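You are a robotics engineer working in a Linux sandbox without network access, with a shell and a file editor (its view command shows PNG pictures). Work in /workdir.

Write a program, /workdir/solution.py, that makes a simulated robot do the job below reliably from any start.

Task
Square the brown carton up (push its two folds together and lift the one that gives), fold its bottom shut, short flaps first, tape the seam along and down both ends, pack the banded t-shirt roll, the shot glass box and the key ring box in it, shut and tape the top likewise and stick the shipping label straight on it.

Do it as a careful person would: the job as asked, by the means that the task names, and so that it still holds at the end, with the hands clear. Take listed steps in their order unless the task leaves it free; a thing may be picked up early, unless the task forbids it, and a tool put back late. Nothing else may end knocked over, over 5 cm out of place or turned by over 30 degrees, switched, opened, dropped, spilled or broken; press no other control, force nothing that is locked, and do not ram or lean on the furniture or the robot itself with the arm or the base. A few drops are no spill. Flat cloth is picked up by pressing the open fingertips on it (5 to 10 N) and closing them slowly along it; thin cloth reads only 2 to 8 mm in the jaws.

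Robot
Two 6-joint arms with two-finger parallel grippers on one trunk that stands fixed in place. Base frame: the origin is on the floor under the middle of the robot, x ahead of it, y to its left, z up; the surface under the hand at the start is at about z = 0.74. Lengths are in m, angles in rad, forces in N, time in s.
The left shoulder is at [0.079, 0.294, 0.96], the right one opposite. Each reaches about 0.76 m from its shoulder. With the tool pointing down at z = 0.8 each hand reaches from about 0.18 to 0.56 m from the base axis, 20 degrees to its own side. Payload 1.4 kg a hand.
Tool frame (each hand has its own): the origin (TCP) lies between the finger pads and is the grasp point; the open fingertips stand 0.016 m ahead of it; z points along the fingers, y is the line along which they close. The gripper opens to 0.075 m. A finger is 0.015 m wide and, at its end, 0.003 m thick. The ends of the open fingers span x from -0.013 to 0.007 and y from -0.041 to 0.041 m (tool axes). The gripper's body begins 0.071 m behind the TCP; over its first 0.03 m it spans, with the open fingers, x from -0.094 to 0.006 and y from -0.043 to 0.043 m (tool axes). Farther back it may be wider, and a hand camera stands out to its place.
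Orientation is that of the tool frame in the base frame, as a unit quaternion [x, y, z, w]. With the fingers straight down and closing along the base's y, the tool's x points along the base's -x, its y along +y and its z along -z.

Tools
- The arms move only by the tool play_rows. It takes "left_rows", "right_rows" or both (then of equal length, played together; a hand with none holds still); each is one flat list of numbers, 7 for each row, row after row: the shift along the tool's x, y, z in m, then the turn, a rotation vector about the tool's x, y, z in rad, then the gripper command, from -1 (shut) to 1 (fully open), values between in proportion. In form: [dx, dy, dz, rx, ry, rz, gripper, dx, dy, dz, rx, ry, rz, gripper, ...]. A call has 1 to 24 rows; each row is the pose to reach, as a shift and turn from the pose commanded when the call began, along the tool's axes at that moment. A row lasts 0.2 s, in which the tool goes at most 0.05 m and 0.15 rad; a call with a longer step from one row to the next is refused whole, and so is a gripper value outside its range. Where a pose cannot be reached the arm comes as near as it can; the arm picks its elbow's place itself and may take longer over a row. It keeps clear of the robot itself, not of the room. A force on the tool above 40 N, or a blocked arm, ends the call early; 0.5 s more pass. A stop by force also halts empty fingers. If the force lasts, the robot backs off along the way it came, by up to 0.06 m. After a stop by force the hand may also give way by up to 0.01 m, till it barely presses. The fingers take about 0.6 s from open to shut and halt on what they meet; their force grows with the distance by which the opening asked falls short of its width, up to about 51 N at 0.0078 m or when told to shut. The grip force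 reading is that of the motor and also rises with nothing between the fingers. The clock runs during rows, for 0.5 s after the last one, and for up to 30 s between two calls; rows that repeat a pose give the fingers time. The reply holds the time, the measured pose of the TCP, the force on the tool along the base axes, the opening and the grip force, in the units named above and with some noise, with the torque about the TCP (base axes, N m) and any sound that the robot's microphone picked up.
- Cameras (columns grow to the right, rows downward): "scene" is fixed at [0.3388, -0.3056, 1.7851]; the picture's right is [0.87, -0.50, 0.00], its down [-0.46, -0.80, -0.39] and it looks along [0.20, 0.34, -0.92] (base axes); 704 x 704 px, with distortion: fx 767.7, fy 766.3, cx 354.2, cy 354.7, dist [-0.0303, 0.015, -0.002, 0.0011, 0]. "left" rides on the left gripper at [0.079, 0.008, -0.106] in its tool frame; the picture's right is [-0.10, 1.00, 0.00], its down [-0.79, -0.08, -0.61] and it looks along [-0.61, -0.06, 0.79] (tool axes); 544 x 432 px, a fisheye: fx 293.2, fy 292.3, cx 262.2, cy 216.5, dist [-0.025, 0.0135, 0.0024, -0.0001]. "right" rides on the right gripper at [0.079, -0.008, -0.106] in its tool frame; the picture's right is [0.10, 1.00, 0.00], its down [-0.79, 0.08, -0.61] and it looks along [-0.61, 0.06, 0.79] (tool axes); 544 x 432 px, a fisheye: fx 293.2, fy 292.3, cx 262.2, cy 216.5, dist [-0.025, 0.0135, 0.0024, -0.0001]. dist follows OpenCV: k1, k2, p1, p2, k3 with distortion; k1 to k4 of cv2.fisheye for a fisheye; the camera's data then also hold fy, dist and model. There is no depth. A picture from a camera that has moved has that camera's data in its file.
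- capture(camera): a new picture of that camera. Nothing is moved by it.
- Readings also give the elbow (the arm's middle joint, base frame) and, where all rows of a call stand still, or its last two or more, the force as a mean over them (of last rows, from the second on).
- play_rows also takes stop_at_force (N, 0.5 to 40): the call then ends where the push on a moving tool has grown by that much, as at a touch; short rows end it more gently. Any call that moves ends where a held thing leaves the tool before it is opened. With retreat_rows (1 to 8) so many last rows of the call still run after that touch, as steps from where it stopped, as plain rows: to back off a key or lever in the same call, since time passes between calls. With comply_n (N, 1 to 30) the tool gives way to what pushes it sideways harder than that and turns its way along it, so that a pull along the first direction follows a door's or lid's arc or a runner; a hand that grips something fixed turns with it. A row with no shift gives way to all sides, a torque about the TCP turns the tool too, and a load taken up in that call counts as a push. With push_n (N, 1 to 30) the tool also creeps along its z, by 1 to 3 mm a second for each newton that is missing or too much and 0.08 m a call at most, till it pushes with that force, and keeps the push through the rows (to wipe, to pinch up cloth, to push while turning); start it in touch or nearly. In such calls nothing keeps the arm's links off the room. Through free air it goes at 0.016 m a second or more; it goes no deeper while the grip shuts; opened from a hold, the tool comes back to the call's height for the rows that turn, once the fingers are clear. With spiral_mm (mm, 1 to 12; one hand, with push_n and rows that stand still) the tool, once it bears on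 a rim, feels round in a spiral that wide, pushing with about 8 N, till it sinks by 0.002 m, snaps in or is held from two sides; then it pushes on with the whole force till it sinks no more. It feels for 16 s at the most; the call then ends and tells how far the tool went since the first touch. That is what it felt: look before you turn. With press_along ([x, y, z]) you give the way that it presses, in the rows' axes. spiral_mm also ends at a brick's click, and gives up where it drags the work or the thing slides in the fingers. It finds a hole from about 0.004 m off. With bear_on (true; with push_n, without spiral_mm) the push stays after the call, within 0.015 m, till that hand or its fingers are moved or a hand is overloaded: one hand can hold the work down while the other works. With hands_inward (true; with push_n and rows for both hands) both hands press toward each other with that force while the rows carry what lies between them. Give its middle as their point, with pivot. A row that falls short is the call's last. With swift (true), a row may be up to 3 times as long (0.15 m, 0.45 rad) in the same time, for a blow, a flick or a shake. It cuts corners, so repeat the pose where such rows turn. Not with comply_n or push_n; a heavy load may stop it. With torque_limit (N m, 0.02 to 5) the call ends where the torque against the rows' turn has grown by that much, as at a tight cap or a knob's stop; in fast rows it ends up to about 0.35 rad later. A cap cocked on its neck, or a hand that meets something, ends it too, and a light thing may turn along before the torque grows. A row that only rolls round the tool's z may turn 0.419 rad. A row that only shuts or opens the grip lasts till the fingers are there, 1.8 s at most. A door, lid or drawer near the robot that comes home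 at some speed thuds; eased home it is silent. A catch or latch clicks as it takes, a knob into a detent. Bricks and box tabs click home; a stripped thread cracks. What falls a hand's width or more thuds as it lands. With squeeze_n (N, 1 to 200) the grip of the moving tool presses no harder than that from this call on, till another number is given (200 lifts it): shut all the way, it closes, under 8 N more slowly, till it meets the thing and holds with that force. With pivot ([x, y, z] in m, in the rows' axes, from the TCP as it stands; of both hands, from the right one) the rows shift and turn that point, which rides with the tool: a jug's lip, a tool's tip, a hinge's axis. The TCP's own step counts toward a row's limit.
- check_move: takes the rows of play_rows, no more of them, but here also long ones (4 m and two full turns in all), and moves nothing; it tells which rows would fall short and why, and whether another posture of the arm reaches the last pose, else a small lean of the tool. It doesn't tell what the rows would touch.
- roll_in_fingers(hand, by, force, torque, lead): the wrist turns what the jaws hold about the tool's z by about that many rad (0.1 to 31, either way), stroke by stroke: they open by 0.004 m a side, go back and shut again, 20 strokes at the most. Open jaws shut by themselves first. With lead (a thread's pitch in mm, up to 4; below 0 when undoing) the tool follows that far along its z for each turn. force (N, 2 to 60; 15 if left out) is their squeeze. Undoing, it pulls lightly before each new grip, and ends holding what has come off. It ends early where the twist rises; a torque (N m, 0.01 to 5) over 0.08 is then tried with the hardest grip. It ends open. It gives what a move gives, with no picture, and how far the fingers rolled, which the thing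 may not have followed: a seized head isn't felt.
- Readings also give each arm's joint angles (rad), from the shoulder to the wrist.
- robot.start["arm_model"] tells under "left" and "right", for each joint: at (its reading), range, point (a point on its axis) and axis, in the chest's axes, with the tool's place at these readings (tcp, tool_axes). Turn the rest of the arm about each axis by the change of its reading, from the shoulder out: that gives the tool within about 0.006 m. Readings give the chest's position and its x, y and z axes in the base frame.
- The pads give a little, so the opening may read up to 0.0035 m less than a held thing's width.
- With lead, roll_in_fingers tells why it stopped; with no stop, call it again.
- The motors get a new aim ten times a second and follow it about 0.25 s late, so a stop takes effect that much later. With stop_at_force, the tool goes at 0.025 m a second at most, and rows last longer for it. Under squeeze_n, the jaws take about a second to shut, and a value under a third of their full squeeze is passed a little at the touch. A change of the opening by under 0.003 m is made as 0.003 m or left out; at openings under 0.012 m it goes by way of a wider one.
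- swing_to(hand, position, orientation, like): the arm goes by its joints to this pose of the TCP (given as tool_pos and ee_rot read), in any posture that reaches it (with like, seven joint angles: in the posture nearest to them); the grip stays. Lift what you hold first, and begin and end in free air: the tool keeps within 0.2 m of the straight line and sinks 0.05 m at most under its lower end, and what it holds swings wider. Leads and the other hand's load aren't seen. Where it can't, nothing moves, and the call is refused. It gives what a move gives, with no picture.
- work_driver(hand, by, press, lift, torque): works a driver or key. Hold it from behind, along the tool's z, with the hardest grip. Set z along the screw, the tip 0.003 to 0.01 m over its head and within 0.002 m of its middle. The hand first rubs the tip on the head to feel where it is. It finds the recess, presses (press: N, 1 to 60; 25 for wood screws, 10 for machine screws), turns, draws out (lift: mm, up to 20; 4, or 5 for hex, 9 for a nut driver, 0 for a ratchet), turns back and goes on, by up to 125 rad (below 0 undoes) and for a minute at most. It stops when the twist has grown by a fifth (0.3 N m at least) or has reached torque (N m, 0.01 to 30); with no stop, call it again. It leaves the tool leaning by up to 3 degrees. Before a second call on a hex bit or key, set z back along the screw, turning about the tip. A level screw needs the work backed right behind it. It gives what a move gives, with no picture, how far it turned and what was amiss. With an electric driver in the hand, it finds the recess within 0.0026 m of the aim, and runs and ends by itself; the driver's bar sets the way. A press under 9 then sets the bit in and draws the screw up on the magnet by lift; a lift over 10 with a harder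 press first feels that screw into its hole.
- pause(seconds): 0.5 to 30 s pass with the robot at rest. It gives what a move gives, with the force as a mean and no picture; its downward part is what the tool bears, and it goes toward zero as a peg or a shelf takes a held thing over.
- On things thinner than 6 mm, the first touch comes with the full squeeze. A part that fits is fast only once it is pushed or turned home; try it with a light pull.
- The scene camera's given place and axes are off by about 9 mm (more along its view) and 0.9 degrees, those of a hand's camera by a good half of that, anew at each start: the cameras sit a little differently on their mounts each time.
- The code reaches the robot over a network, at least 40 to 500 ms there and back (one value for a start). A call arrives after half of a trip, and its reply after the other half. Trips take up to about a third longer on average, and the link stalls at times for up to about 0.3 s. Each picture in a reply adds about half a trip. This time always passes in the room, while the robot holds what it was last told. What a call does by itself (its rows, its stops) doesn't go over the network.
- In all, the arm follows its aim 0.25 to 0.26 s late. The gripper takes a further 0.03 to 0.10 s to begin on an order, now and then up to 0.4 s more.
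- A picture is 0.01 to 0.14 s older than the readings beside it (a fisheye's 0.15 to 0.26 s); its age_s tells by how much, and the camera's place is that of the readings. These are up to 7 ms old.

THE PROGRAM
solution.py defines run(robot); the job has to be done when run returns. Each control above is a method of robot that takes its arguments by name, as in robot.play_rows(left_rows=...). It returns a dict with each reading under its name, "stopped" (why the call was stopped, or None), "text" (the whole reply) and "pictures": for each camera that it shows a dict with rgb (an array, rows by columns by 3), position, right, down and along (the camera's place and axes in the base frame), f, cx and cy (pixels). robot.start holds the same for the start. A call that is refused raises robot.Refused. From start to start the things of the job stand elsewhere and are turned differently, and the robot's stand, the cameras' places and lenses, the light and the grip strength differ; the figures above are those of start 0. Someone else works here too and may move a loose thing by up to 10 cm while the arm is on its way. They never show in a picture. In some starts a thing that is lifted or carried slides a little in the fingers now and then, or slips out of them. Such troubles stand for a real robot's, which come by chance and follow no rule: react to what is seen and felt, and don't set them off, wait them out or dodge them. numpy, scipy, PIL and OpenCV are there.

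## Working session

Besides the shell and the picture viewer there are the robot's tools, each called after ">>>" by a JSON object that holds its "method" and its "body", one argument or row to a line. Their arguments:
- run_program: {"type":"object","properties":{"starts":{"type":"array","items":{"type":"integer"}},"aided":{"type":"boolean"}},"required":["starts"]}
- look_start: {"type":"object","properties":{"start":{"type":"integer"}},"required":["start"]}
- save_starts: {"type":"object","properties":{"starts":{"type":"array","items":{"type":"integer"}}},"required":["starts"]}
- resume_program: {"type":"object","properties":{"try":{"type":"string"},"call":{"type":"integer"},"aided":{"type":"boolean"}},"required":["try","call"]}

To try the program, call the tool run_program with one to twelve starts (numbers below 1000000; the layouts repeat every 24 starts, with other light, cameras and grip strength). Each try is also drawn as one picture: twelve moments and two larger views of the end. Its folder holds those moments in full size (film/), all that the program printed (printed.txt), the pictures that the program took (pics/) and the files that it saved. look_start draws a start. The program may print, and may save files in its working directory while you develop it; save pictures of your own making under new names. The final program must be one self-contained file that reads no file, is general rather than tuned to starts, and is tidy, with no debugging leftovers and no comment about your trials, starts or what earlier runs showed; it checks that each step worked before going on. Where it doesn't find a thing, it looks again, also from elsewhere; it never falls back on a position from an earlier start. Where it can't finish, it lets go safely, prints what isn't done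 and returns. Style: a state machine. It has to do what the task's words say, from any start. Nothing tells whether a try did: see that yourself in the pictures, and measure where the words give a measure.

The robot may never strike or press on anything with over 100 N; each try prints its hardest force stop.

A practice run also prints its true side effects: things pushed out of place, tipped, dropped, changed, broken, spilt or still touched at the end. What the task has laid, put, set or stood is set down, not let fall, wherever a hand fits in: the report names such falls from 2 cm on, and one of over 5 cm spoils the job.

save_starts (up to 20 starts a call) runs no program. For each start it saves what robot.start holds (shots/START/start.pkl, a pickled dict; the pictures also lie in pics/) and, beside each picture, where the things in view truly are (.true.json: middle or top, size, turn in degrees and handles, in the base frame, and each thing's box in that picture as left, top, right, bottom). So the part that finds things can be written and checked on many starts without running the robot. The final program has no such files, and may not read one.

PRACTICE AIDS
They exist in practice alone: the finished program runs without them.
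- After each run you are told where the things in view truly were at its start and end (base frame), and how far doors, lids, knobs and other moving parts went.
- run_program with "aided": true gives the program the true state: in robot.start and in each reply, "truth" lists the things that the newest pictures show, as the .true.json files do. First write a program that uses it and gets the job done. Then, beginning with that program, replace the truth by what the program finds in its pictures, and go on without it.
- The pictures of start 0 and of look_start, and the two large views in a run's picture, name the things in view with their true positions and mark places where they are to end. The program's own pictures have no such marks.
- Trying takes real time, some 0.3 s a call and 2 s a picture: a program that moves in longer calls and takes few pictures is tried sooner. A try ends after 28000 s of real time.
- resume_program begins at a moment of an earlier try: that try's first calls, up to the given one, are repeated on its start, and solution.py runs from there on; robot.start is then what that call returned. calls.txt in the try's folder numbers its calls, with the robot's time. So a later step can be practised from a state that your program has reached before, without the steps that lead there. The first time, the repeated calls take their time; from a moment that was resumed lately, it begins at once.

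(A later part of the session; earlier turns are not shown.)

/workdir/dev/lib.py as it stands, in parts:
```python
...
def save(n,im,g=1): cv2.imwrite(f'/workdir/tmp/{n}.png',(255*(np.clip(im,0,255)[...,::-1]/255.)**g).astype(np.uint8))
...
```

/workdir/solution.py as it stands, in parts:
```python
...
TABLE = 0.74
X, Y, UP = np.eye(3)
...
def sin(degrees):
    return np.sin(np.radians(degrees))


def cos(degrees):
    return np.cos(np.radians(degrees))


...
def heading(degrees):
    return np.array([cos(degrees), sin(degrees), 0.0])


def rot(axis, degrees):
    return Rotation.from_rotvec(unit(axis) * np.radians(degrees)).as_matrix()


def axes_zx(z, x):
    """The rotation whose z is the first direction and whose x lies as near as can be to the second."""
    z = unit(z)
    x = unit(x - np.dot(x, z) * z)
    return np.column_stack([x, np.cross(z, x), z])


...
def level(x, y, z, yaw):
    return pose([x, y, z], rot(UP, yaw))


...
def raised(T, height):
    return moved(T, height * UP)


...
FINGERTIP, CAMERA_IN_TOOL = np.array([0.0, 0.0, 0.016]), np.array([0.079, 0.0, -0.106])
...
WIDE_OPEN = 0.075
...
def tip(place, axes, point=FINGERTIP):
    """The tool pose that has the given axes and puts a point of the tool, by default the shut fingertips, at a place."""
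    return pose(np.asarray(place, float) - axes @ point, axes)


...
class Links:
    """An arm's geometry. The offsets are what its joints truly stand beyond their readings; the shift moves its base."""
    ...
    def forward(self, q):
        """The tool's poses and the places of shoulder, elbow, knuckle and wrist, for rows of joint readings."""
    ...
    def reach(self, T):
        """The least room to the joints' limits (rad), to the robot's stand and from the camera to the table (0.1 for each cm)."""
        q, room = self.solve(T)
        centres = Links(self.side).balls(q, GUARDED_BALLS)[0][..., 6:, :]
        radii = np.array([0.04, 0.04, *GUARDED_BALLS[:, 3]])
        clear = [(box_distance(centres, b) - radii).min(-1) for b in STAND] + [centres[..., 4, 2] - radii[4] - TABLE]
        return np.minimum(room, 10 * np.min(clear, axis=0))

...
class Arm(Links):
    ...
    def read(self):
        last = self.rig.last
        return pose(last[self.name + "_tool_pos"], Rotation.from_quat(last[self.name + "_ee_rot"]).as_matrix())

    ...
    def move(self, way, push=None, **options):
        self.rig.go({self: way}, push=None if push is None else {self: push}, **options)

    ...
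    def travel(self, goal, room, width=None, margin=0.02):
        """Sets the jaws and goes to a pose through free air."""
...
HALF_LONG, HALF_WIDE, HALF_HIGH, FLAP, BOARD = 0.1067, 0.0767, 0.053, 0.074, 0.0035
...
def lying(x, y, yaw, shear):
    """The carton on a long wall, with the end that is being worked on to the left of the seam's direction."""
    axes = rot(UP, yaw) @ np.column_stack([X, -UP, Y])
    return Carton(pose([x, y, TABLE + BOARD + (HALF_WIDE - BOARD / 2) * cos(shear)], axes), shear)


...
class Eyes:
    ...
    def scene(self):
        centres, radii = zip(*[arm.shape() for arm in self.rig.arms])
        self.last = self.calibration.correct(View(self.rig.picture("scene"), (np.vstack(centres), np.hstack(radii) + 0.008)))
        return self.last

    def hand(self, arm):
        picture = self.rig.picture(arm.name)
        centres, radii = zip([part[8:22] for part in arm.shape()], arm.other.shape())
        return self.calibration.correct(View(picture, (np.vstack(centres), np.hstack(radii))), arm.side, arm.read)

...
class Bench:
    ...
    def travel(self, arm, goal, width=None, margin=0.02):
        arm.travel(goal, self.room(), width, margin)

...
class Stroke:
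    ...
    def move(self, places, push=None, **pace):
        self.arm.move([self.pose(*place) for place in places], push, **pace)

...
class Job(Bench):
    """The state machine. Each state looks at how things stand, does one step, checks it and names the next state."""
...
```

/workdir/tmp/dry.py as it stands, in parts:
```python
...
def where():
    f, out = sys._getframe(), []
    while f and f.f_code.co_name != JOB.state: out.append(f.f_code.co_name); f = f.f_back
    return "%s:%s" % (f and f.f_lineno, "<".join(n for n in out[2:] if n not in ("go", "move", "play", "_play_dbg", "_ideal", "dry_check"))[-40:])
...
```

```bash
cd /workdir && grep -n "Refused" solution.py | cut -c1-160; grep -n "class Eyes" -A32 solution.py | cut -c1-170; grep -n "class Rig" -A16 solution.py | cut -c1-170; grep -n "^class Carton" -A14 solution.py | cut -c1-170
cat > x/far.py <<'E'


def run(robot):
    job = Job(robot)
    left = job.left
    job.carton = replace(lying(0.4, 0.0, 0, 0.0), frame=level(0.418, 0.008, TABLE + HALF_HIGH, 28), flaps=(90.0,) * 4)
    job.eyes.scene()
    way = heading(28)
    target = np.array([0.418, 0.008, 0.79]) + 0.1 * way
    def eye(turn, pitch, distance, up):
        w = heading(208 + turn)
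        along = w * cos(pitch) - UP * sin(pitch)
        return [tip(target - distance * along, axes_zx(along, -w - UP) @ rot(Y, up), CAMERA_IN_TOOL)]
    def eye2(turn, pitch, distance, up, roll):
        w = heading(208 + turn)
        along = w * cos(pitch) - UP * sin(pitch)
        return [tip(target - distance * along, rot(along, roll) @ axes_zx(along, -w - UP) @ rot(Y, up), CAMERA_IN_TOOL)]
    best, score = None, -9
    for o in itertools.product((0, 20, 40), (45, 55, 62), (0.2, 0.24), (0, 18, 75, 60), (0, 90, 180, -90, 45, -45, 135, -135)):
        T = eye2(*o)[0]
        if T[2, 3] < 0.89 or T[0, 3] > 0.66 or o[3] > 20:
            continue
        r = float(np.min(left.reach([T])))
        s = min(r, 0.15) - 0.001 * o[0] - 0.003 * o[1]
        if r > 0.08 and s > score:
            best, score = o, s
    print(best, score)
    job.travel(left, eye2(*best)[0], WIDE_OPEN)
    left.move(eye2(*best)[0], hold=2)
    job.eyes.hand(left)
E
cat tmp/release_137.py x/far.py > solution.py
```

```text
373:        except self.rig.robot.Refused:
478:            except self.robot.Refused as refusal:
1215:class Eyes:
1216-    """The three cameras, brought into line with the arms."""
1217-
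1218-    def __init__(self, rig):
1219-        self.rig, self.calibration, self.last = rig, Calibration(), View(rig.last["pictures"]["scene"])
1220-
1221-    def scene(self):
1222-        centres, radii = zip(*[arm.shape() for arm in self.rig.arms])
1223-        self.last = self.calibration.correct(View(self.rig.picture("scene"), (np.vstack(centres), np.hstack(radii) + 0.008)))
1224-        return self.last
1225-
1226-    def hand(self, arm):
1227-        picture = self.rig.picture(arm.name)
1228-        centres, radii = zip([part[8:22] for part in arm.shape()], arm.other.shape())
1229-        return self.calibration.correct(View(picture, (np.vstack(centres), np.hstack(radii))), arm.side, arm.read)
1230-
1231-    def hidden(self, points, arm, T=None):
1232-        """The share of the points that an arm hides from the scene camera."""
1233-        centres, radii = arm.shape(T)
1234-        return self.last.hidden(points, (centres, radii + 0.008)).mean()
1235-
1236-
1237-# ------------------------------------------------------------------------------------------------ looking and handling
1238-
1239-Held = namedtuple("Held", "name grip home")
1240-WHOLE_TABLE = grid(np.linspace(0.22, 0.72, 11), np.linspace(-0.42, 0.52, 19), [TABLE + 0.02])
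1241-LOOKOUTS = grid((0.32, 0.46, 0.6), (-0.36, -0.18, 0, 0.18, 0.36), [TABLE + 0.02])
1242-
1243-
1244-def aside_pose(arm, azimuth):
1245-    """A hand drawn in near its shoulder, swung outward by the azimuth."""
1246-    axes = rot(UP, arm.side * azimuth)
1247-    return pose(arm.base + axes @ [0.24, 0, 0.04], axes @ axes_zx([0.3, 0, -1], -X))
451:class Rig:
452-    """The link to the robot, which plays the moves of one arm or of both."""
453-
454-    def __init__(self, robot):
455-        self.robot, self.last, self.sounds = robot, robot.start, []
456-        self.arms = left, right = Arm(self, "left", 1.0), Arm(self, "right", -1.0)
457-        left.other, right.other = right, left
458-
459-    def play(self, paths, pushes=None, **options):
460-        """Plays equally long lists of poses, one for each arm that moves."""
461-        count = len(next(iter(paths.values())))
462-        pushes = pushes or {arm: [arm.push] * count for arm in paths}
463-        table, before = [], {arm: arm.sent for arm in paths}
464-        for k in range(count):
465-            aims = {arm: arm.aim(paths[arm][k], pushes[arm][k]) for arm in paths}
466-            n = int(max(max(d / 0.049, a / 8.45) for d, a in (apart(before[arm], aims[arm]) for arm in paths))) + 1
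467-            table += [{arm: blend(before[arm], aims[arm], (i + 1) / n) for arm in paths} for i in range(n)]
522:class Carton:
523-    """The carton. Its frame has x along the seam and z out of the end that is being worked on.
524-
525-    The sides are numbered from +x round by +y. `flaps` and `under` tell how far the flaps at this end and at the other
526-    are folded in; `shear` is how far the walls are from square."""
527-    frame: np.ndarray
528-    shear: float = 0.0
529-    flaps: tuple = (0.0, 0.0, 0.0, 0.0)
530-    under: tuple = (0.0, 0.0, 0.0, 0.0)
531-
532-    @property
533-    def standing(self):
534-        return self.frame[2, 2] > 0.7
535-
536-    def hinge(self, k):
```

```bash
cd /workdir && python3 - <<'E'
s=open('x/far.py').read()
s=s.replace("    job = Job(robot)\n","    robot.start = dict(robot.pause(seconds=0.5), pictures=robot.capture(camera='scene')['pictures'], arm_model=robot.start.get('arm_model'))\n    job = Job(robot)\n")
open('x/far.py','w').write(s)
E
grep -n "arm_model" tmp/release_137.py | head -3; cat tmp/release_137.py x/far.py > solution.py; python3 -c "import ast;ast.parse(open('solution.py').read())"
```

```text
(no output)
```

>>> {"method": "resume_program", "body": {
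  "try": "137_start377",
  "call": 569
}}

```text
start 377: the program crashed; ended at 1269 s after 3 calls; force stops 0; side effects: none; picture: runs/138_start377/film.png
truly, at the start (base frame, m): banded t-shirt roll middle [0.424, 0.263, 0.76], turned 152.0 degrees; brown carton inside top [0.435, 0.057, 0.818], turned -132.0 degrees; shot glass box middle [0.54, -0.283, 0.762], turned -83.0 degrees; key ring box middle [0.415, -0.288, 0.753], turned 166.0 degrees; shipping label middle [0.656, -0.201, 0.815], turned -120.0 degrees; silicone wrap middle [0.472, -0.498, 0.772], turned -90.0 degrees; brown carton left bottom flap middle [0.425, 0.106, 0.748], turned to 0.0 degrees (shut 90.0, open 0.0); brown carton front bottom flap middle [0.402, 0.086, 0.742], turned to 0.0 degrees (shut 90.0, open 0.0); silicone wrap middle [0.472, -0.415, 0.772], turned -90.0 degrees; brown carton back bottom flap middle [0.303, -0.025, 0.751], turned to 0.0 degrees (shut 90.0, open 0.0); silicone wrap middle [0.555, -0.498, 0.772], turned -90.0 degrees; brown carton right bottom flap middle [0.285, -0.051, 0.744], turned to -0.0 degrees (shut 90.0, open 0.0); brown carton left wall middle [0.489, 0.05, 0.748], turned to 2.0 degrees (shut 90.0, open 0.0); oven rack middle [0.532, -0.64, 0.799], turned -90.0 degrees; white shot glass middle [0.467, -0.776, 0.78], turned -90.0 degrees; brown carton back wall middle [0.369, -0.085, 0.751], turned to 178.0 degrees (shut 90.0, open 0.0)
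truly, at the end (base frame, m): brown carton middle [0.392, 0.079, 0.792], turned 27.0 degrees; banded t-shirt roll middle [0.447, -0.03, 0.767], turned -154.0 degrees; brown carton inside top [0.428, 0.011, 0.748], turned 27.0 degrees; shot glass box middle [0.409, 0.038, 0.77], turned 28.0 degrees; key ring box middle [0.412, 0.032, 0.805], turned -150.0 degrees; shipping label middle [0.418, 0.03, 0.845], turned -62.0 degrees; folded printed t-shirt middle [0.388, 0.466, 0.792], turned -90.0 degrees; folded printed t-shirt middle [0.394, 0.46, 0.771], turned -89.0 degrees; folded printed t-shirt middle [0.397, 0.464, 0.75], turned -91.0 degrees; silicone wrap middle [0.472, -0.415, 0.772], turned -90.0 degrees; silicone wrap middle [0.472, -0.498, 0.772], turned -90.0 degrees; silicone wrap middle [0.555, -0.415, 0.772], turned -90.0 degrees; silicone wrap middle [0.555, -0.498, 0.772], turned -90.0 degrees; brown carton front top flap middle [0.41, 0.045, 0.843], turned to 90.2 degrees (shut 90.0, open 0.0); brown carton left top flap middle [0.367, -0.021, 0.839], turned to 89.9 degrees (shut 90.0, open 0.0); brown carton left wall middle [0.333, -0.039, 0.792], turned to 89.7 degrees (shut 90.0, open 0.0)
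truly, parts that move: brown carton left bottom flap turns from 90 (shut) to 0 (open) degrees: 0 at the start, -1.1 to 95.9 on the way, 89.7 at the end; brown carton front bottom flap turns from 90 (shut) to 0 (open) degrees: 0 at the start, -7.6 to 90.3 on the way, 90 at the end; brown carton back bottom flap turns from 90 (shut) to 0 (open) degrees: 0 at the start, -12.6 to 90.3 on the way, 90 at the end; brown carton right bottom flap turns from 90 (shut) to 0 (open) degrees: -0 at the start, -1.2 to 93.3 on the way, 89.7 at the end; brown carton left wall turns from 90 (shut) to 0 (open) degrees: 2 at the start, 2 to 135 on the way, 89.7 at the end; brown carton back wall turns from 90 (shut) to 0 (open) degrees: 178 at the start, 45 to 178 on the way, 90.3 at the end; brown carton right wall turns from 90 (shut) to 0 (open) degrees: 2 at the start, 2 to 135 on the way, 89.7 at the end; brown carton back top flap turns from 90 (shut) to 0 (open) degrees: 0 at the start, -2.2 to 90.3 on the way, 90.1 at the end
None -9
Traceback (most recent call last):
  File "solution.py", line 2364, in run
    job.travel(left, eye2(*best)[0], WIDE_OPEN)
                     ~~~~^^^^^^^
TypeError: <run_path>.run.<locals>.eye2() argument after * must be an iterable, not NoneType
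```

```bash
cd /workdir && cp tmp/release_137.py solution.py && grep -n "class Links" -A60 solution.py | cut -c1-170 | head -90; grep -n "^JOINT\|^LIMIT\|^RANGE\|^LOW" solution.py
```

```text
175:class Links:
176-    """An arm's geometry. The offsets are what its joints truly stand beyond their readings; the shift moves its base."""
177-
178-    def __init__(self, side, offsets=np.zeros(6), shift=ORIGIN):
179-        self.side, self.offsets, self.base = side, offsets, np.array([0.06, 0.3 * side, 0.96]) + shift
180-
181-    def forward(self, q):
182-        """The tool's poses and the places of shoulder, elbow, knuckle and wrist, for rows of joint readings."""
183-        s, q = self.side, q + self.offsets
184-        azimuth, pitch = -s * q[..., 0:1], q[..., 1:4].sum(-1, keepdims=True) - np.pi / 2
185-        yaw, roll = s * (q[..., 4:5] - np.pi / 2), -s * q[..., 5:6]
186-        out = np.concatenate([np.cos(azimuth), np.sin(azimuth), 0 * azimuth], -1)
187-
188-        def leaning(angle):
189-            return np.sin(angle) * out + np.cos(angle) * UP
190-
191-        shoulder = self.base + 0.02 * out
192-        elbow = shoulder + UPPER_ARM * leaning(q[..., 1:2])
193-        knuckle = elbow + FOREARM * leaning(q[..., 1:2] + q[..., 2:3] - FOREARM_BEND)
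194-        wrist = knuckle + WRIST * leaning(pitch + np.pi / 2)
195-        z = np.cos(yaw) * leaning(pitch + np.pi / 2) + np.sin(yaw) * np.cross(UP, out)
196-        x = -np.cos(roll) * leaning(pitch) - np.sin(roll) * np.cross(z, leaning(pitch))
197-        T = np.zeros(q.shape[:-1] + (4, 4))
198-        T[..., :3, :3] = np.stack([x, np.cross(z, x), z], -1)
199-        T[..., :3, 3] = wrist - T[..., :3, :3] @ WRIST_IN_TOOL
200-        T[..., 3, 3] = 1
201-        return T, (shoulder, elbow, knuckle, wrist)
202-
203-    def solve(self, T):
204-        """The joint readings for tool poses, and the room left to the nearest limit (rad; below 0 when out of reach)."""
205-        s, T = self.side, np.asarray(T)
206-        x, z = T[..., :3, 0], T[..., :3, 2]
207-        wrist = T[..., :3, 3] + T[..., :3, :3] @ WRIST_IN_TOOL - self.base
208-        azimuth = np.arctan2(wrist[..., 1], wrist[..., 0])
209-        out = np.stack([np.cos(azimuth), np.sin(azimuth), 0 * azimuth], -1)
210-        yaw = np.arcsin(np.clip((z * np.cross(UP, out)).sum(-1), -1, 1))
211-        pitch = (np.arctan2(-z[..., 2], (z * out).sum(-1)) + 1.6) % (2 * np.pi) - 1.6
212-        under = -np.sin(pitch)[..., None] * out - np.cos(pitch)[..., None] * UP
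213-        r, h = (wrist * out).sum(-1) - 0.02 - WRIST * np.cos(pitch), wrist[..., 2] + WRIST * np.sin(pitch)
214-        far = np.hypot(r, h)
215-        bend = np.arccos(np.clip((far ** 2 - UPPER_ARM ** 2 - FOREARM ** 2) / (2 * UPPER_ARM * FOREARM), -1, 1))
216-        lift = np.arctan2(r, h) - np.arctan2(FOREARM * np.sin(bend), UPPER_ARM + FOREARM * np.cos(bend))
217-        elbow = bend + FOREARM_BEND
218-        roll = np.arctan2((np.cross(under, x) * z).sum(-1), (under * x).sum(-1))
219-        q = np.stack([-s * azimuth, lift, elbow, pitch - lift - elbow + np.pi / 2, np.pi / 2 + s * yaw, -s * roll], -1) - self.offsets
220-        return q, np.minimum(np.minimum(q - JOINT_LOW, JOINT_HIGH - q).min(-1), 12 * (UPPER_ARM + FOREARM - far))
221-
222-    def true_pose(self, read):
223-        """Where the tool is when the robot reads it at a pose."""
224-        return self.forward(Links(self.side).solve(read)[0])[0]
225-
226-    def balls(self, q, tool):
227-        """The centres and radii of the balls that stand for the arm: six up to the knuckle, knuckle, wrist, then the tool's."""
228-        T, (shoulder, elbow, knuckle, wrist) = self.forward(q)
229-        links = [(shoulder + elbow) / 2] + [elbow + t * (knuckle - elbow) for t in (0, 0.2, 0.4, 0.6, 0.8, 1)] + [wrist]
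230-        held = tool[:, :3] @ np.swapaxes(T[..., :3, :3], -1, -2) + T[..., None, :3, 3]
231-        return np.concatenate([np.stack(links, -2), held], -2), np.array([0.05, 0.05, 0.04, 0.04, 0.04, 0.04, 0.06, 0.06, *tool[:, 3]])
232-
233-    def reach(self, T):
234-        """The least room to the joints' limits (rad), to the robot's stand and from the camera to the table (0.1 for each cm)."""
235-        q, room = self.solve(T)
147:JOINT_LOW = np.array([-2.583, -1.536, 0.035, -1.536, 0.035, -2.059])
148:JOINT_HIGH = np.array([3.019, 2.059, 3.054, 1.536, 3.107, 2.059])
149:JOINT_STIFFNESS = np.array([80.0, 80.0, 80.0, 10.0, 10.0, 10.0])
```

```bash
cd /workdir && python3 - <<'E'
import runpy, numpy as np
g=runpy.run_path('solution.py'); globals().update(g)
L=Links(1.0); rng=np.random.default_rng(0)
q=rng.uniform([-1,-0.8,0.5,-1.4,0.3,-1.95],[1.4,1.5,2.8,1.4,2.8,1.95],(1500000,6))
res=[]
target=np.array([0.425,0.012,0.80])+0.1*heading(27)
for c in np.array_split(q,15):
    T=L.forward(c)[0]
    cam=T[:,:3,3]+T[:,:3,:3]@np.array([0.079,0.008,-0.106])
    d=target-cam; dist=np.linalg.norm(d,axis=1); u=d/dist[:,None]
    ut=np.einsum('nij,ni->nj',T[:,:3,:3],u)
    al=ut@[-0.61,-0.06,0.79]; dn=ut@[-0.79,-0.08,-0.61]; rt=ut@[-0.1,1,0]
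    face=-u@heading(27)
    ok=(al>0.75)&(dn<-0.02)&(dn>-0.5)&(dist<0.36)&(T[:,2,3]>0.88)&(cam[:,2]>0.87)&(cam[:,0]<0.68)&(T[:,0,3]<0.64)&(face>0.3)
    for i in np.where(ok)[0]:
        r=float(np.min(L.reach(T[i])))
        if r>0.08: res.append((face[i]-dist[i],face[i],dist[i],al[i],c[i],T[i,:3,3],cam[i]))
res.sort(key=lambda r:-r[0])
np.set_printoptions(precision=3,suppress=True)
for r in res[:8]: print(r[1:])
E
```

```text
(np.float64(0.788227098328162), np.float64(0.15468242682901387), np.float64(0.7616084805787425), array([ 0.231,  0.709,  1.668, -0.006,  0.394, -1.515]), array([0.542, 0.046, 0.896]), array([0.596, 0.165, 0.875]))
(np.float64(0.7826189934168076), np.float64(0.1782055372968317), np.float64(0.7891319191045373), array([ 0.188,  0.723,  1.582,  0.257,  0.333, -1.86 ]), array([0.544, 0.062, 0.904]), array([0.61 , 0.176, 0.892]))
(np.float64(0.814007816889279), np.float64(0.2509010478949829), np.float64(0.8081028762585126), array([ 0.203,  1.065,  0.706,  0.879,  0.795, -1.534]), array([0.637, 0.094, 0.9  ]), array([0.659, 0.223, 0.921]))
(np.float64(0.7693316139996694), np.float64(0.21999401833146012), np.float64(0.9109347061145532), array([ 0.28 ,  1.   ,  0.817,  1.03 ,  0.904, -1.77 ]), array([0.589, 0.077, 0.882]), array([0.635, 0.194, 0.924]))
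(np.float64(0.7515277592891269), np.float64(0.20983769384259124), np.float64(0.8045999719033629), array([ 0.092,  0.953,  1.007,  1.095,  0.34 , -1.877]), array([0.557, 0.111, 0.908]), array([0.603, 0.231, 0.878]))
(np.float64(0.7610033012750786), np.float64(0.22156976437927597), np.float64(0.8637819406296229), array([ 0.194,  0.868,  1.073,  0.904,  0.621, -1.888]), array([0.573, 0.086, 0.906]), array([0.627, 0.207, 0.918]))
(np.float64(0.7419078904094413), np.float64(0.20769376819714297), np.float64(0.8295586579160431), array([ 0.155,  1.096,  0.723,  1.014,  0.596, -1.259]), array([0.591, 0.101, 0.882]), array([0.597, 0.233, 0.873]))
(np.float64(0.7080587087052603), np.float64(0.20056163668121996), np.float64(0.862415396207522), array([ 0.231,  0.893,  1.018,  0.948,  0.697, -1.589]), array([0.56 , 0.08 , 0.895]), array([0.597, 0.207, 0.904]))
```

```bash
cd /workdir && cat > x/far.py <<'E'


def run(robot):
    robot.start = dict(robot.pause(seconds=0.5), pictures=robot.capture(camera='scene')['pictures'])
    job = Job(robot)
    left = job.left
    job.carton = replace(lying(0.4, 0.0, 0, 0.0), frame=level(0.42, 0.01, TABLE + HALF_HIGH, 28), flaps=(90.0,) * 4)
    for q in ([0.28, 1.0, 0.817, 1.03, 0.904, -1.77], [0.188, 0.723, 1.582, 0.257, 0.333, -1.86]):
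        T = raised(Links(1.0).forward(np.array(q))[0], 0.01)
        job.travel(left, T, 0.03)
        left.move(T, hold=2)
        job.eyes.hand(left)
E
cat tmp/release_137.py x/far.py > solution.py
```

```text
(no output)
```

>>> {"method": "resume_program", "body": {
  "try": "137_start377",
  "call": 569
}}

```text
start 377: the program ran to its end; ended at 1280 s after 9 calls; force stops 0; side effects: none; picture: runs/139_start377/film.png
truly, at the start (base frame, m): banded t-shirt roll middle [0.424, 0.263, 0.76], turned 152.0 degrees; brown carton inside top [0.435, 0.057, 0.818], turned -132.0 degrees; shot glass box middle [0.54, -0.283, 0.762], turned -83.0 degrees; key ring box middle [0.415, -0.288, 0.753], turned 166.0 degrees; shipping label middle [0.656, -0.201, 0.815], turned -120.0 degrees; silicone wrap middle [0.472, -0.498, 0.772], turned -90.0 degrees; brown carton left bottom flap middle [0.425, 0.106, 0.748], turned to 0.0 degrees (shut 90.0, open 0.0); brown carton front bottom flap middle [0.402, 0.086, 0.742], turned to 0.0 degrees (shut 90.0, open 0.0); silicone wrap middle [0.472, -0.415, 0.772], turned -90.0 degrees; brown carton back bottom flap middle [0.303, -0.025, 0.751], turned to 0.0 degrees (shut 90.0, open 0.0); silicone wrap middle [0.555, -0.498, 0.772], turned -90.0 degrees; brown carton right bottom flap middle [0.285, -0.051, 0.744], turned to -0.0 degrees (shut 90.0, open 0.0); brown carton left wall middle [0.489, 0.05, 0.748], turned to 2.0 degrees (shut 90.0, open 0.0); oven rack middle [0.532, -0.64, 0.799], turned -90.0 degrees; white shot glass middle [0.467, -0.776, 0.78], turned -90.0 degrees; brown carton back wall middle [0.369, -0.085, 0.751], turned to 178.0 degrees (shut 90.0, open 0.0)
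truly, at the end (base frame, m): brown carton middle [0.392, 0.079, 0.792], turned 27.0 degrees; shipping label middle [0.418, 0.03, 0.845], turned -62.0 degrees; brown carton right top flap middle [0.489, 0.042, 0.839], turned to 89.9 degrees (shut 90.0, open 0.0); brown carton right wall middle [0.523, 0.06, 0.792], turned to 89.7 degrees (shut 90.0, open 0.0); brown carton back top flap middle [0.446, -0.024, 0.843], turned to 90.1 degrees (shut 90.0, open 0.0); brown carton front top flap middle [0.41, 0.045, 0.843], turned to 90.2 degrees (shut 90.0, open 0.0); brown carton right bottom flap middle [0.489, 0.042, 0.745], turned to 89.7 degrees (shut 90.0, open 0.0); brown carton back wall middle [0.463, -0.058, 0.792], turned to 90.3 degrees (shut 90.0, open 0.0); brown carton left top flap middle [0.367, -0.021, 0.839], turned to 89.9 degrees (shut 90.0, open 0.0); brown carton left wall middle [0.333, -0.039, 0.792], turned to 89.7 degrees (shut 90.0, open 0.0); red tape gun middle [0.689, 0.259, 0.769], turned -1.0 degrees; silicone wrap middle [0.472, -0.415, 0.772], turned -90.0 degrees; silicone wrap middle [0.472, -0.498, 0.772], turned -90.0 degrees; label feeder middle [0.679, -0.213, 0.777], turned -120.0 degrees; silicone wrap middle [0.555, -0.415, 0.772], turned -90.0 degrees; silicone wrap middle [0.555, -0.498, 0.772], turned -90.0 degrees
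truly, parts that move: brown carton left bottom flap turns from 90 (shut) to 0 (open) degrees: 0 at the start, 0 to 0 on the way, 0 at the end; brown carton front bottom flap turns from 90 (shut) to 0 (open) degrees: 0 at the start, 0 to 90 on the way, 90 at the end; brown carton back bottom flap turns from 90 (shut) to 0 (open) degrees: 0 at the start, 0 to 0 on the way, 0 at the end; brown carton right bottom flap turns from 90 (shut) to 0 (open) degrees: -0 at the start, -0 to 89.7 on the way, 89.7 at the end; brown carton left wall turns from 90 (shut) to 0 (open) degrees: 2 at the start, 2 to 89.7 on the way, 89.7 at the end; brown carton back wall turns from 90 (shut) to 0 (open) degrees: 178 at the start, 90.3 to 178 on the way, 90.3 at the end; brown carton front top flap turns from 90 (shut) to 0 (open) degrees: 90.2 at the start, 90.2 to 90.2 on the way, 90.2 at the end; brown carton left top flap turns from 90 (shut) to 0 (open) degrees: 89.9 at the start, 89.9 to 89.9 on the way, 89.9 at the end
```

>>> {"method": "resume_program", "body": {
  "try": "137_start376",
  "call": 588
}}

```text
start 376: the program ran to its end; ended at 1161 s after 9 calls; force stops 0; side effects: none; picture: runs/140_start376/film.png
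truly, at the start (base frame, m): banded t-shirt roll middle [0.351, 0.254, 0.76], turned -142.0 degrees; brown carton inside top [0.47, 0.09, 0.818], turned -86.0 degrees; shot glass box middle [0.503, -0.232, 0.762], turned -102.0 degrees; key ring box middle [0.281, -0.107, 0.753], turned -89.0 degrees; shipping label middle [0.648, -0.232, 0.815], turned -63.0 degrees; silicone wrap middle [0.422, -0.448, 0.772], turned -90.0 degrees; brown carton left bottom flap middle [0.427, 0.117, 0.748], turned to 0.0 degrees (shut 90.0, open 0.0); brown carton front bottom flap middle [0.426, 0.087, 0.742], turned to 0.0 degrees (shut 90.0, open 0.0); silicone wrap middle [0.422, -0.365, 0.772], turned -90.0 degrees; silicone wrap middle [0.505, -0.448, 0.772], turned -90.0 degrees; oven rack middle [0.482, -0.59, 0.799], turned -90.0 degrees; white shot glass middle [0.417, -0.726, 0.78], turned -90.0 degrees; silicone wrap middle [0.505, -0.365, 0.772], turned -90.0 degrees; brown carton left wall middle [0.512, 0.123, 0.748], turned to 2.0 degrees (shut 90.0, open 0.0); brown carton back bottom flap middle [0.436, -0.063, 0.751], turned to 0.0 degrees (shut 90.0, open 0.0); brown carton right bottom flap middle [0.442, -0.092, 0.744], turned to -0.0 degrees (shut 90.0, open 0.0)
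truly, at the end (base frame, m): brown carton middle [0.381, 0.077, 0.792], turned 28.0 degrees; shipping label middle [0.412, 0.03, 0.845], turned -63.0 degrees; brown carton right top flap middle [0.478, 0.041, 0.839], turned to 89.9 degrees (shut 90.0, open 0.0); brown carton right wall middle [0.512, 0.059, 0.792], turned to 89.6 degrees (shut 90.0, open 0.0); brown carton back top flap middle [0.435, -0.025, 0.843], turned to 90.1 degrees (shut 90.0, open 0.0); brown carton front top flap middle [0.399, 0.043, 0.843], turned to 90.2 degrees (shut 90.0, open 0.0); brown carton right bottom flap middle [0.478, 0.041, 0.745], turned to 89.7 degrees (shut 90.0, open 0.0); brown carton back wall middle [0.453, -0.059, 0.792], turned to 90.4 degrees (shut 90.0, open 0.0); brown carton left top flap middle [0.356, -0.023, 0.839], turned to 89.9 degrees (shut 90.0, open 0.0); silicone wrap middle [0.422, -0.365, 0.772], turned -90.0 degrees; brown carton left wall middle [0.323, -0.04, 0.792], turned to 89.6 degrees (shut 90.0, open 0.0); silicone wrap middle [0.422, -0.448, 0.772], turned -90.0 degrees; silicone wrap middle [0.505, -0.365, 0.772], turned -90.0 degrees; silicone wrap middle [0.505, -0.448, 0.772], turned -90.0 degrees; leaflet middle [0.858, -0.025, 0.879], turned -90.0 degrees; red tape gun middle [0.663, 0.324, 0.769], turned -3.0 degrees
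truly, parts that move: brown carton left bottom flap turns from 90 (shut) to 0 (open) degrees: 0 at the start, -1.2 to 98.8 on the way, 89.7 at the end; brown carton front bottom flap turns from 90 (shut) to 0 (open) degrees: 0 at the start, -8.1 to 90.3 on the way, 90 at the end; brown carton left wall turns from 90 (shut) to 0 (open) degrees: 2 at the start, 2 to 135 on the way, 89.6 at the end; brown carton back bottom flap turns from 90 (shut) to 0 (open) degrees: 0 at the start, -8.5 to 90.3 on the way, 90 at the end; brown carton right bottom flap turns from 90 (shut) to 0 (open) degrees: -0 at the start, -0 to 94.3 on the way, 89.7 at the end; brown carton back wall turns from 90 (shut) to 0 (open) degrees: 178 at the start, 45 to 178 on the way, 90.4 at the end; brown carton back top flap turns from 90 (shut) to 0 (open) degrees: 0 at the start, -2 to 90.3 on the way, 90.1 at the end; brown carton front top flap turns from 90 (shut) to 0 (open) degrees: 0 at the start, -1.4 to 90.3 on the way, 90.2 at the end
```

```bash
cd /workdir && cp tmp/release_137.py solution.py && python3 - <<'E'
from PIL import Image
import glob
fs=[f for r in ('139_start377','140_start376') for f in sorted(glob.glob(f'runs/{r}/pics/*_left.png'))[-2:]]
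print(fs)
W=Image.new('RGB',(2*544,2*432))
for i,f in enumerate(fs):
    W.paste(Image.open(f).convert('RGB').point(lambda x:int(255*(x/255)**.7)),((i%2)*544,(i//2)*432))
W.save('tmp/a.png')
E
```

```text
['runs/139_start377/pics/636_left.png', 'runs/139_start377/pics/639_left.png', 'runs/140_start376/pics/653_left.png', 'runs/140_start376/pics/656_left.png']
```

View /workdir/tmp/a.png

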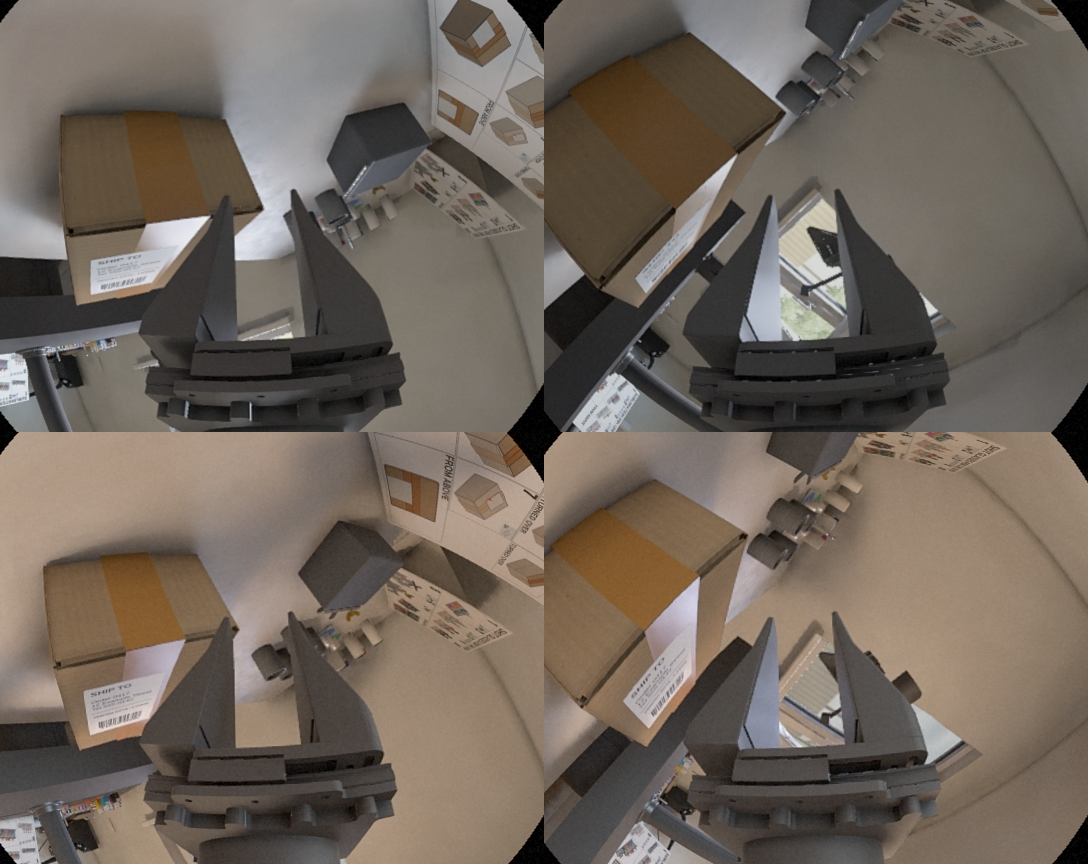

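```bash
cd /workdir && cmp solution.py tmp/release_137.py && echo same
```

```text
same
```

>>> {"method": "run_program", "body": {
  "starts": [379,380,381,382,383,384,385,386,387,388,389,390]
}}

```text
start 379: the program ran to its end; ended at 1241 s after 554 calls; force stops 0; side effects: none; picture: runs/141_start379/film.png
truly, at the start (base frame, m): banded t-shirt roll middle [0.438, 0.286, 0.76], turned 1.0 degrees; brown carton inside top [0.314, 0.09, 0.818], turned -116.0 degrees; shot glass box middle [0.415, -0.228, 0.762], turned -164.0 degrees; key ring box middle [0.59, -0.006, 0.753], turned -12.0 degrees; shipping label middle [0.599, -0.257, 0.815], turned -106.0 degrees; brown carton left wall middle [0.367, 0.097, 0.748], turned to 2.0 degrees (shut 90.0, open 0.0); brown carton left bottom flap middle [0.29, 0.134, 0.748], turned to 0.0 degrees (shut 90.0, open 0.0); brown carton back wall middle [0.288, -0.065, 0.751], turned to 178.0 degrees (shut 90.0, open 0.0); brown carton front bottom flap middle [0.274, 0.109, 0.742], turned to 0.0 degrees (shut 90.0, open 0.0); brown carton back bottom flap middle [0.208, -0.026, 0.751], turned to 0.0 degrees (shut 90.0, open 0.0); brown carton left top flap middle [0.443, 0.06, 0.748], turned to 0.0 degrees (shut 90.0, open 0.0); brown carton back top flap middle [0.368, -0.103, 0.751], turned to 0.0 degrees (shut 90.0, open 0.0); brown carton front top flap middle [0.433, 0.031, 0.742], turned to 0.0 degrees (shut 90.0, open 0.0); folded printed t-shirt middle [0.338, 0.516, 0.792], turned -90.0 degrees; folded printed t-shirt middle [0.344, 0.51, 0.771], turned -89.0 degrees; silicone wrap middle [0.422, -0.365, 0.772], turned -90.0 degrees
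truly, at the end (base frame, m): brown carton middle [0.381, 0.072, 0.792], turned 28.0 degrees; shipping label middle [0.406, 0.024, 0.845], turned -62.0 degrees; folded printed t-shirt middle [0.338, 0.516, 0.792], turned -90.0 degrees; silicone wrap middle [0.422, -0.365, 0.772], turned -90.0 degrees; folded printed t-shirt middle [0.344, 0.51, 0.771], turned -89.0 degrees; silicone wrap middle [0.422, -0.448, 0.772], turned -90.0 degrees; folded printed t-shirt middle [0.347, 0.514, 0.75], turned -91.0 degrees; silicone wrap middle [0.505, -0.365, 0.772], turned -90.0 degrees; silicone wrap middle [0.505, -0.448, 0.772], turned -90.0 degrees; oven rack middle [0.482, -0.59, 0.799], turned -90.0 degrees; brown carton front top flap middle [0.398, 0.039, 0.843], turned to 90.2 degrees (shut 90.0, open 0.0); brown carton left top flap middle [0.356, -0.027, 0.839], turned to 89.9 degrees (shut 90.0, open 0.0); brown carton left wall middle [0.322, -0.045, 0.792], turned to 89.7 degrees (shut 90.0, open 0.0); brown carton back top flap middle [0.435, -0.029, 0.843], turned to 90.0 degrees (shut 90.0, open 0.0); brown carton back wall middle [0.453, -0.063, 0.792], turned to 90.3 degrees (shut 90.0, open 0.0); brown carton right top flap middle [0.478, 0.037, 0.839], turned to 89.9 degrees (shut 90.0, open 0.0)
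truly, parts that move: brown carton left wall turns from 90 (shut) to 0 (open) degrees: 2 at the start, 2 to 135 on the way, 89.7 at the end; brown carton left bottom flap turns from 90 (shut) to 0 (open) degrees: 0 at the start, -1.4 to 95.4 on the way, 89.7 at the end; brown carton back wall turns from 90 (shut) to 0 (open) degrees: 178 at the start, 45 to 178 on the way, 90.3 at the end; brown carton front bottom flap turns from 90 (shut) to 0 (open) degrees: 0 at the start, -6.7 to 90.3 on the way, 90 at the end; brown carton back bottom flap turns from 90 (shut) to 0 (open) degrees: 0 at the start, -8.1 to 90.3 on the way, 90 at the end; brown carton left top flap turns from 90 (shut) to 0 (open) degrees: 0 at the start, 0 to 90 on the way, 89.9 at the end; brown carton back top flap turns from 90 (shut) to 0 (open) degrees: 0 at the start, -2.8 to 90.3 on the way, 90 at the end; brown carton front top flap turns from 90 (shut) to 0 (open) degrees: 0 at the start, -2.4 to 90.3 on the way, 90.2 at the end

start 380: the program ran to its end; ended at 1303 s after 522 calls; force stops 0; side effects: none; picture: runs/141_start380/film.png
truly, at the start (base frame, m): banded t-shirt roll middle [0.25, 0.261, 0.76], turned -138.0 degrees; brown carton inside top [0.456, 0.095, 0.818], turned -91.0 degrees; shot glass box middle [0.406, -0.25, 0.762], turned -49.0 degrees; key ring box middle [0.284, -0.082, 0.753], turned -60.0 degrees; shipping label middle [0.61, -0.246, 0.815], turned -63.0 degrees; brown carton back bottom flap middle [0.41, -0.054, 0.751], turned to 0.0 degrees (shut 90.0, open 0.0); brown carton left bottom flap middle [0.416, 0.126, 0.748], turned to 0.0 degrees (shut 90.0, open 0.0); brown carton front bottom flap middle [0.412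, 0.096, 0.742], turned to 0.0 degrees (shut 90.0, open 0.0); brown carton left wall middle [0.501, 0.125, 0.748], turned to 2.0 degrees (shut 90.0, open 0.0); brown carton back wall middle [0.499, -0.055, 0.751], turned to 178.0 degrees (shut 90.0, open 0.0); brown carton left top flap middle [0.586, 0.124, 0.748], turned to 0.0 degrees (shut 90.0, open 0.0); brown carton back top flap middle [0.588, -0.056, 0.751], turned to 0.0 degrees (shut 90.0, open 0.0); brown carton front top flap middle [0.589, 0.094, 0.742], turned to 0.0 degrees (shut 90.0, open 0.0); silicone wrap middle [0.422, -0.365, 0.772], turned -90.0 degrees; folded printed t-shirt middle [0.338, 0.516, 0.792], turned -90.0 degrees; folded printed t-shirt middle [0.344, 0.51, 0.771], turned -89.0 degrees
truly, at the end (base frame, m): brown carton middle [0.38, 0.07, 0.792], turned 29.0 degrees; shipping label middle [0.412, 0.02, 0.845], turned -61.0 degrees; folded printed t-shirt middle [0.338, 0.516, 0.792], turned -90.0 degrees; silicone wrap middle [0.422, -0.365, 0.772], turned -90.0 degrees; silicone wrap middle [0.422, -0.448, 0.772], turned -90.0 degrees; folded printed t-shirt middle [0.344, 0.51, 0.771], turned -89.0 degrees; folded printed t-shirt middle [0.347, 0.514, 0.75], turned -91.0 degrees; silicone wrap middle [0.505, -0.365, 0.772], turned -90.0 degrees; silicone wrap middle [0.505, -0.448, 0.772], turned -90.0 degrees; oven rack middle [0.482, -0.59, 0.799], turned -90.0 degrees; brown carton front top flap middle [0.399, 0.036, 0.843], turned to 90.2 degrees (shut 90.0, open 0.0); brown carton left top flap middle [0.358, -0.03, 0.839], turned to 89.9 degrees (shut 90.0, open 0.0); brown carton left wall middle [0.324, -0.049, 0.792], turned to 89.7 degrees (shut 90.0, open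 0.0); brown carton back top flap middle [0.437, -0.031, 0.843], turned to 90.1 degrees (shut 90.0, open 0.0); brown carton back wall middle [0.455, -0.064, 0.792], turned to 90.3 degrees (shut 90.0, open 0.0); white shot glass middle [0.417, -0.726, 0.78], turned -90.0 degrees
truly, parts that move: brown carton back bottom flap turns from 90 (shut) to 0 (open) degrees: 0 at the start, -7.1 to 90.3 on the way, 90 at the end; brown carton left bottom flap turns from 90 (shut) to 0 (open) degrees: 0 at the start, -1.5 to 95.7 on the way, 89.7 at the end; brown carton front bottom flap turns from 90 (shut) to 0 (open) degrees: 0 at the start, -6.8 to 90.3 on the way, 90 at the end; brown carton left wall turns from 90 (shut) to 0 (open) degrees: 2 at the start, 2 to 135 on the way, 89.7 at the end; brown carton back wall turns from 90 (shut) to 0 (open) degrees: 178 at the start, 45 to 178 on the way, 90.3 at the end; brown carton left top flap turns from 90 (shut) to 0 (open) degrees: 0 at the start, 0 to 91.6 on the way, 89.9 at the end; brown carton back top flap turns from 90 (shut) to 0 (open) degrees: 0 at the start, -1.9 to 90.3 on the way, 90.1 at the end; brown carton front top flap turns from 90 (shut) to 0 (open) degrees: 0 at the start, -0.9 to 90.3 on the way, 90.2 at the end

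start 381: the program ran to its end; ended at 1249 s after 533 calls; force stops 0; side effects: none; picture: runs/141_start381/film.png
truly, at the start (base frame, m): brown carton middle [0.49, 0.123, 0.742], turned -69.0 degrees; banded t-shirt roll middle [0.304, 0.324, 0.76], turned -118.0 degrees; brown carton inside top [0.449, 0.107, 0.818], turned -69.0 degrees; shot glass box middle [0.379, -0.121, 0.762], turned 1.0 degrees; key ring box middle [0.526, -0.218, 0.753], turned 67.0 degrees; shipping label middle [0.65, -0.19, 0.815], turned -94.0 degrees; silicone wrap middle [0.472, -0.398, 0.772], turned -90.0 degrees; silicone wrap middle [0.472, -0.315, 0.772], turned -90.0 degrees; brown carton left bottom flap middle [0.4, 0.121, 0.748], turned to 0.0 degrees (shut 90.0, open 0.0); brown carton front bottom flap middle [0.407, 0.091, 0.742], turned to 0.0 degrees (shut 90.0, open 0.0); silicone wrap middle [0.555, -0.398, 0.772], turned -90.0 degrees; brown carton left wall middle [0.48, 0.151, 0.748], turned to 2.0 degrees (shut 90.0, open 0.0); oven rack middle [0.532, -0.54, 0.799], turned -90.0 degrees; white shot glass middle [0.467, -0.676, 0.78], turned -90.0 degrees; silicone wrap middle [0.555, -0.315, 0.772], turned -90.0 degrees; brown carton left top flap middle [0.559, 0.181, 0.748], turned to 0.0 degrees (shut 90.0, open 0.0)
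truly, at the end (base frame, m): brown carton middle [0.403, 0.065, 0.866], turned 171.0 degrees; banded t-shirt roll middle [0.304, 0.324, 0.76], turned -118.0 degrees; brown carton inside top [0.392, -0.011, 0.911], turned 171.0 degrees; shot glass box middle [0.283, -0.319, 0.762], turned 14.0 degrees; key ring box middle [0.262, -0.421, 0.753], turned -75.0 degrees; shipping label middle [0.65, -0.19, 0.815], turned -94.0 degrees; silicone wrap middle [0.472, -0.398, 0.772], turned -90.0 degrees; folded printed t-shirt middle [0.388, 0.566, 0.792], turned -90.0 degrees; silicone wrap middle [0.472, -0.315, 0.772], turned -90.0 degrees; brown carton back bottom flap middle [0.385, -0.057, 0.941], turned to 51.5 degrees (shut 90.0, open 0.0); folded printed t-shirt middle [0.394, 0.56, 0.771], turned -89.0 degrees; brown carton back wall middle [0.38, -0.087, 0.866], turned to 90.2 degrees (shut 90.0, open 0.0); folded printed t-shirt middle [0.397, 0.564, 0.75], turned -91.0 degrees; brown carton front bottom flap middle [0.399, 0.036, 0.941], turned to 51.4 degrees (shut 90.0, open 0.0); silicone wrap middle [0.555, -0.398, 0.772], turned -90.0 degrees; silicone wrap middle [0.555, -0.315, 0.772], turned -90.0 degrees
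truly, parts that move: brown carton left bottom flap turns from 90 (shut) to 0 (open) degrees: 0 at the start, -0.8 to 95.4 on the way, 87.1 at the end; brown carton front bottom flap turns from 90 (shut) to 0 (open) degrees: 0 at the start, -6.7 to 90.3 on the way, 51.4 at the end; brown carton left wall turns from 90 (shut) to 0 (open) degrees: 2 at the start, 2 to 135 on the way, 89.8 at the end; brown carton left top flap turns from 90 (shut) to 0 (open) degrees: 0 at the start, 0 to 1.1 on the way, 1 at the end; brown carton back bottom flap turns from 90 (shut) to 0 (open) degrees: 0 at the start, -8.1 to 90.3 on the way, 51.5 at the end; brown carton right bottom flap turns from 90 (shut) to 0 (open) degrees: -0 at the start, -0.1 to 90 on the way, 87.1 at the end; brown carton back wall turns from 90 (shut) to 0 (open) degrees: 178 at the start, 45 to 178 on the way, 90.2 at the end; brown carton front top flap turns from 90 (shut) to 0 (open) degrees: 0 at the start, -0.1 to 1.9 on the way, 1.9 at the end
fetch_gun: stopped in row 3 (left hand): the held thing left the tool; the commanded pose is now the measured one
tape: stopped in row 8 (left hand): the held thing left the tool; the commanded pose is now the measured one
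fetch_gun: the tape gun is not to be seen
fetch_gun: the tape gun is not to be seen
fetch_gun: the tape gun is not to be seen
fetch_gun: the tape gun is not to be seen
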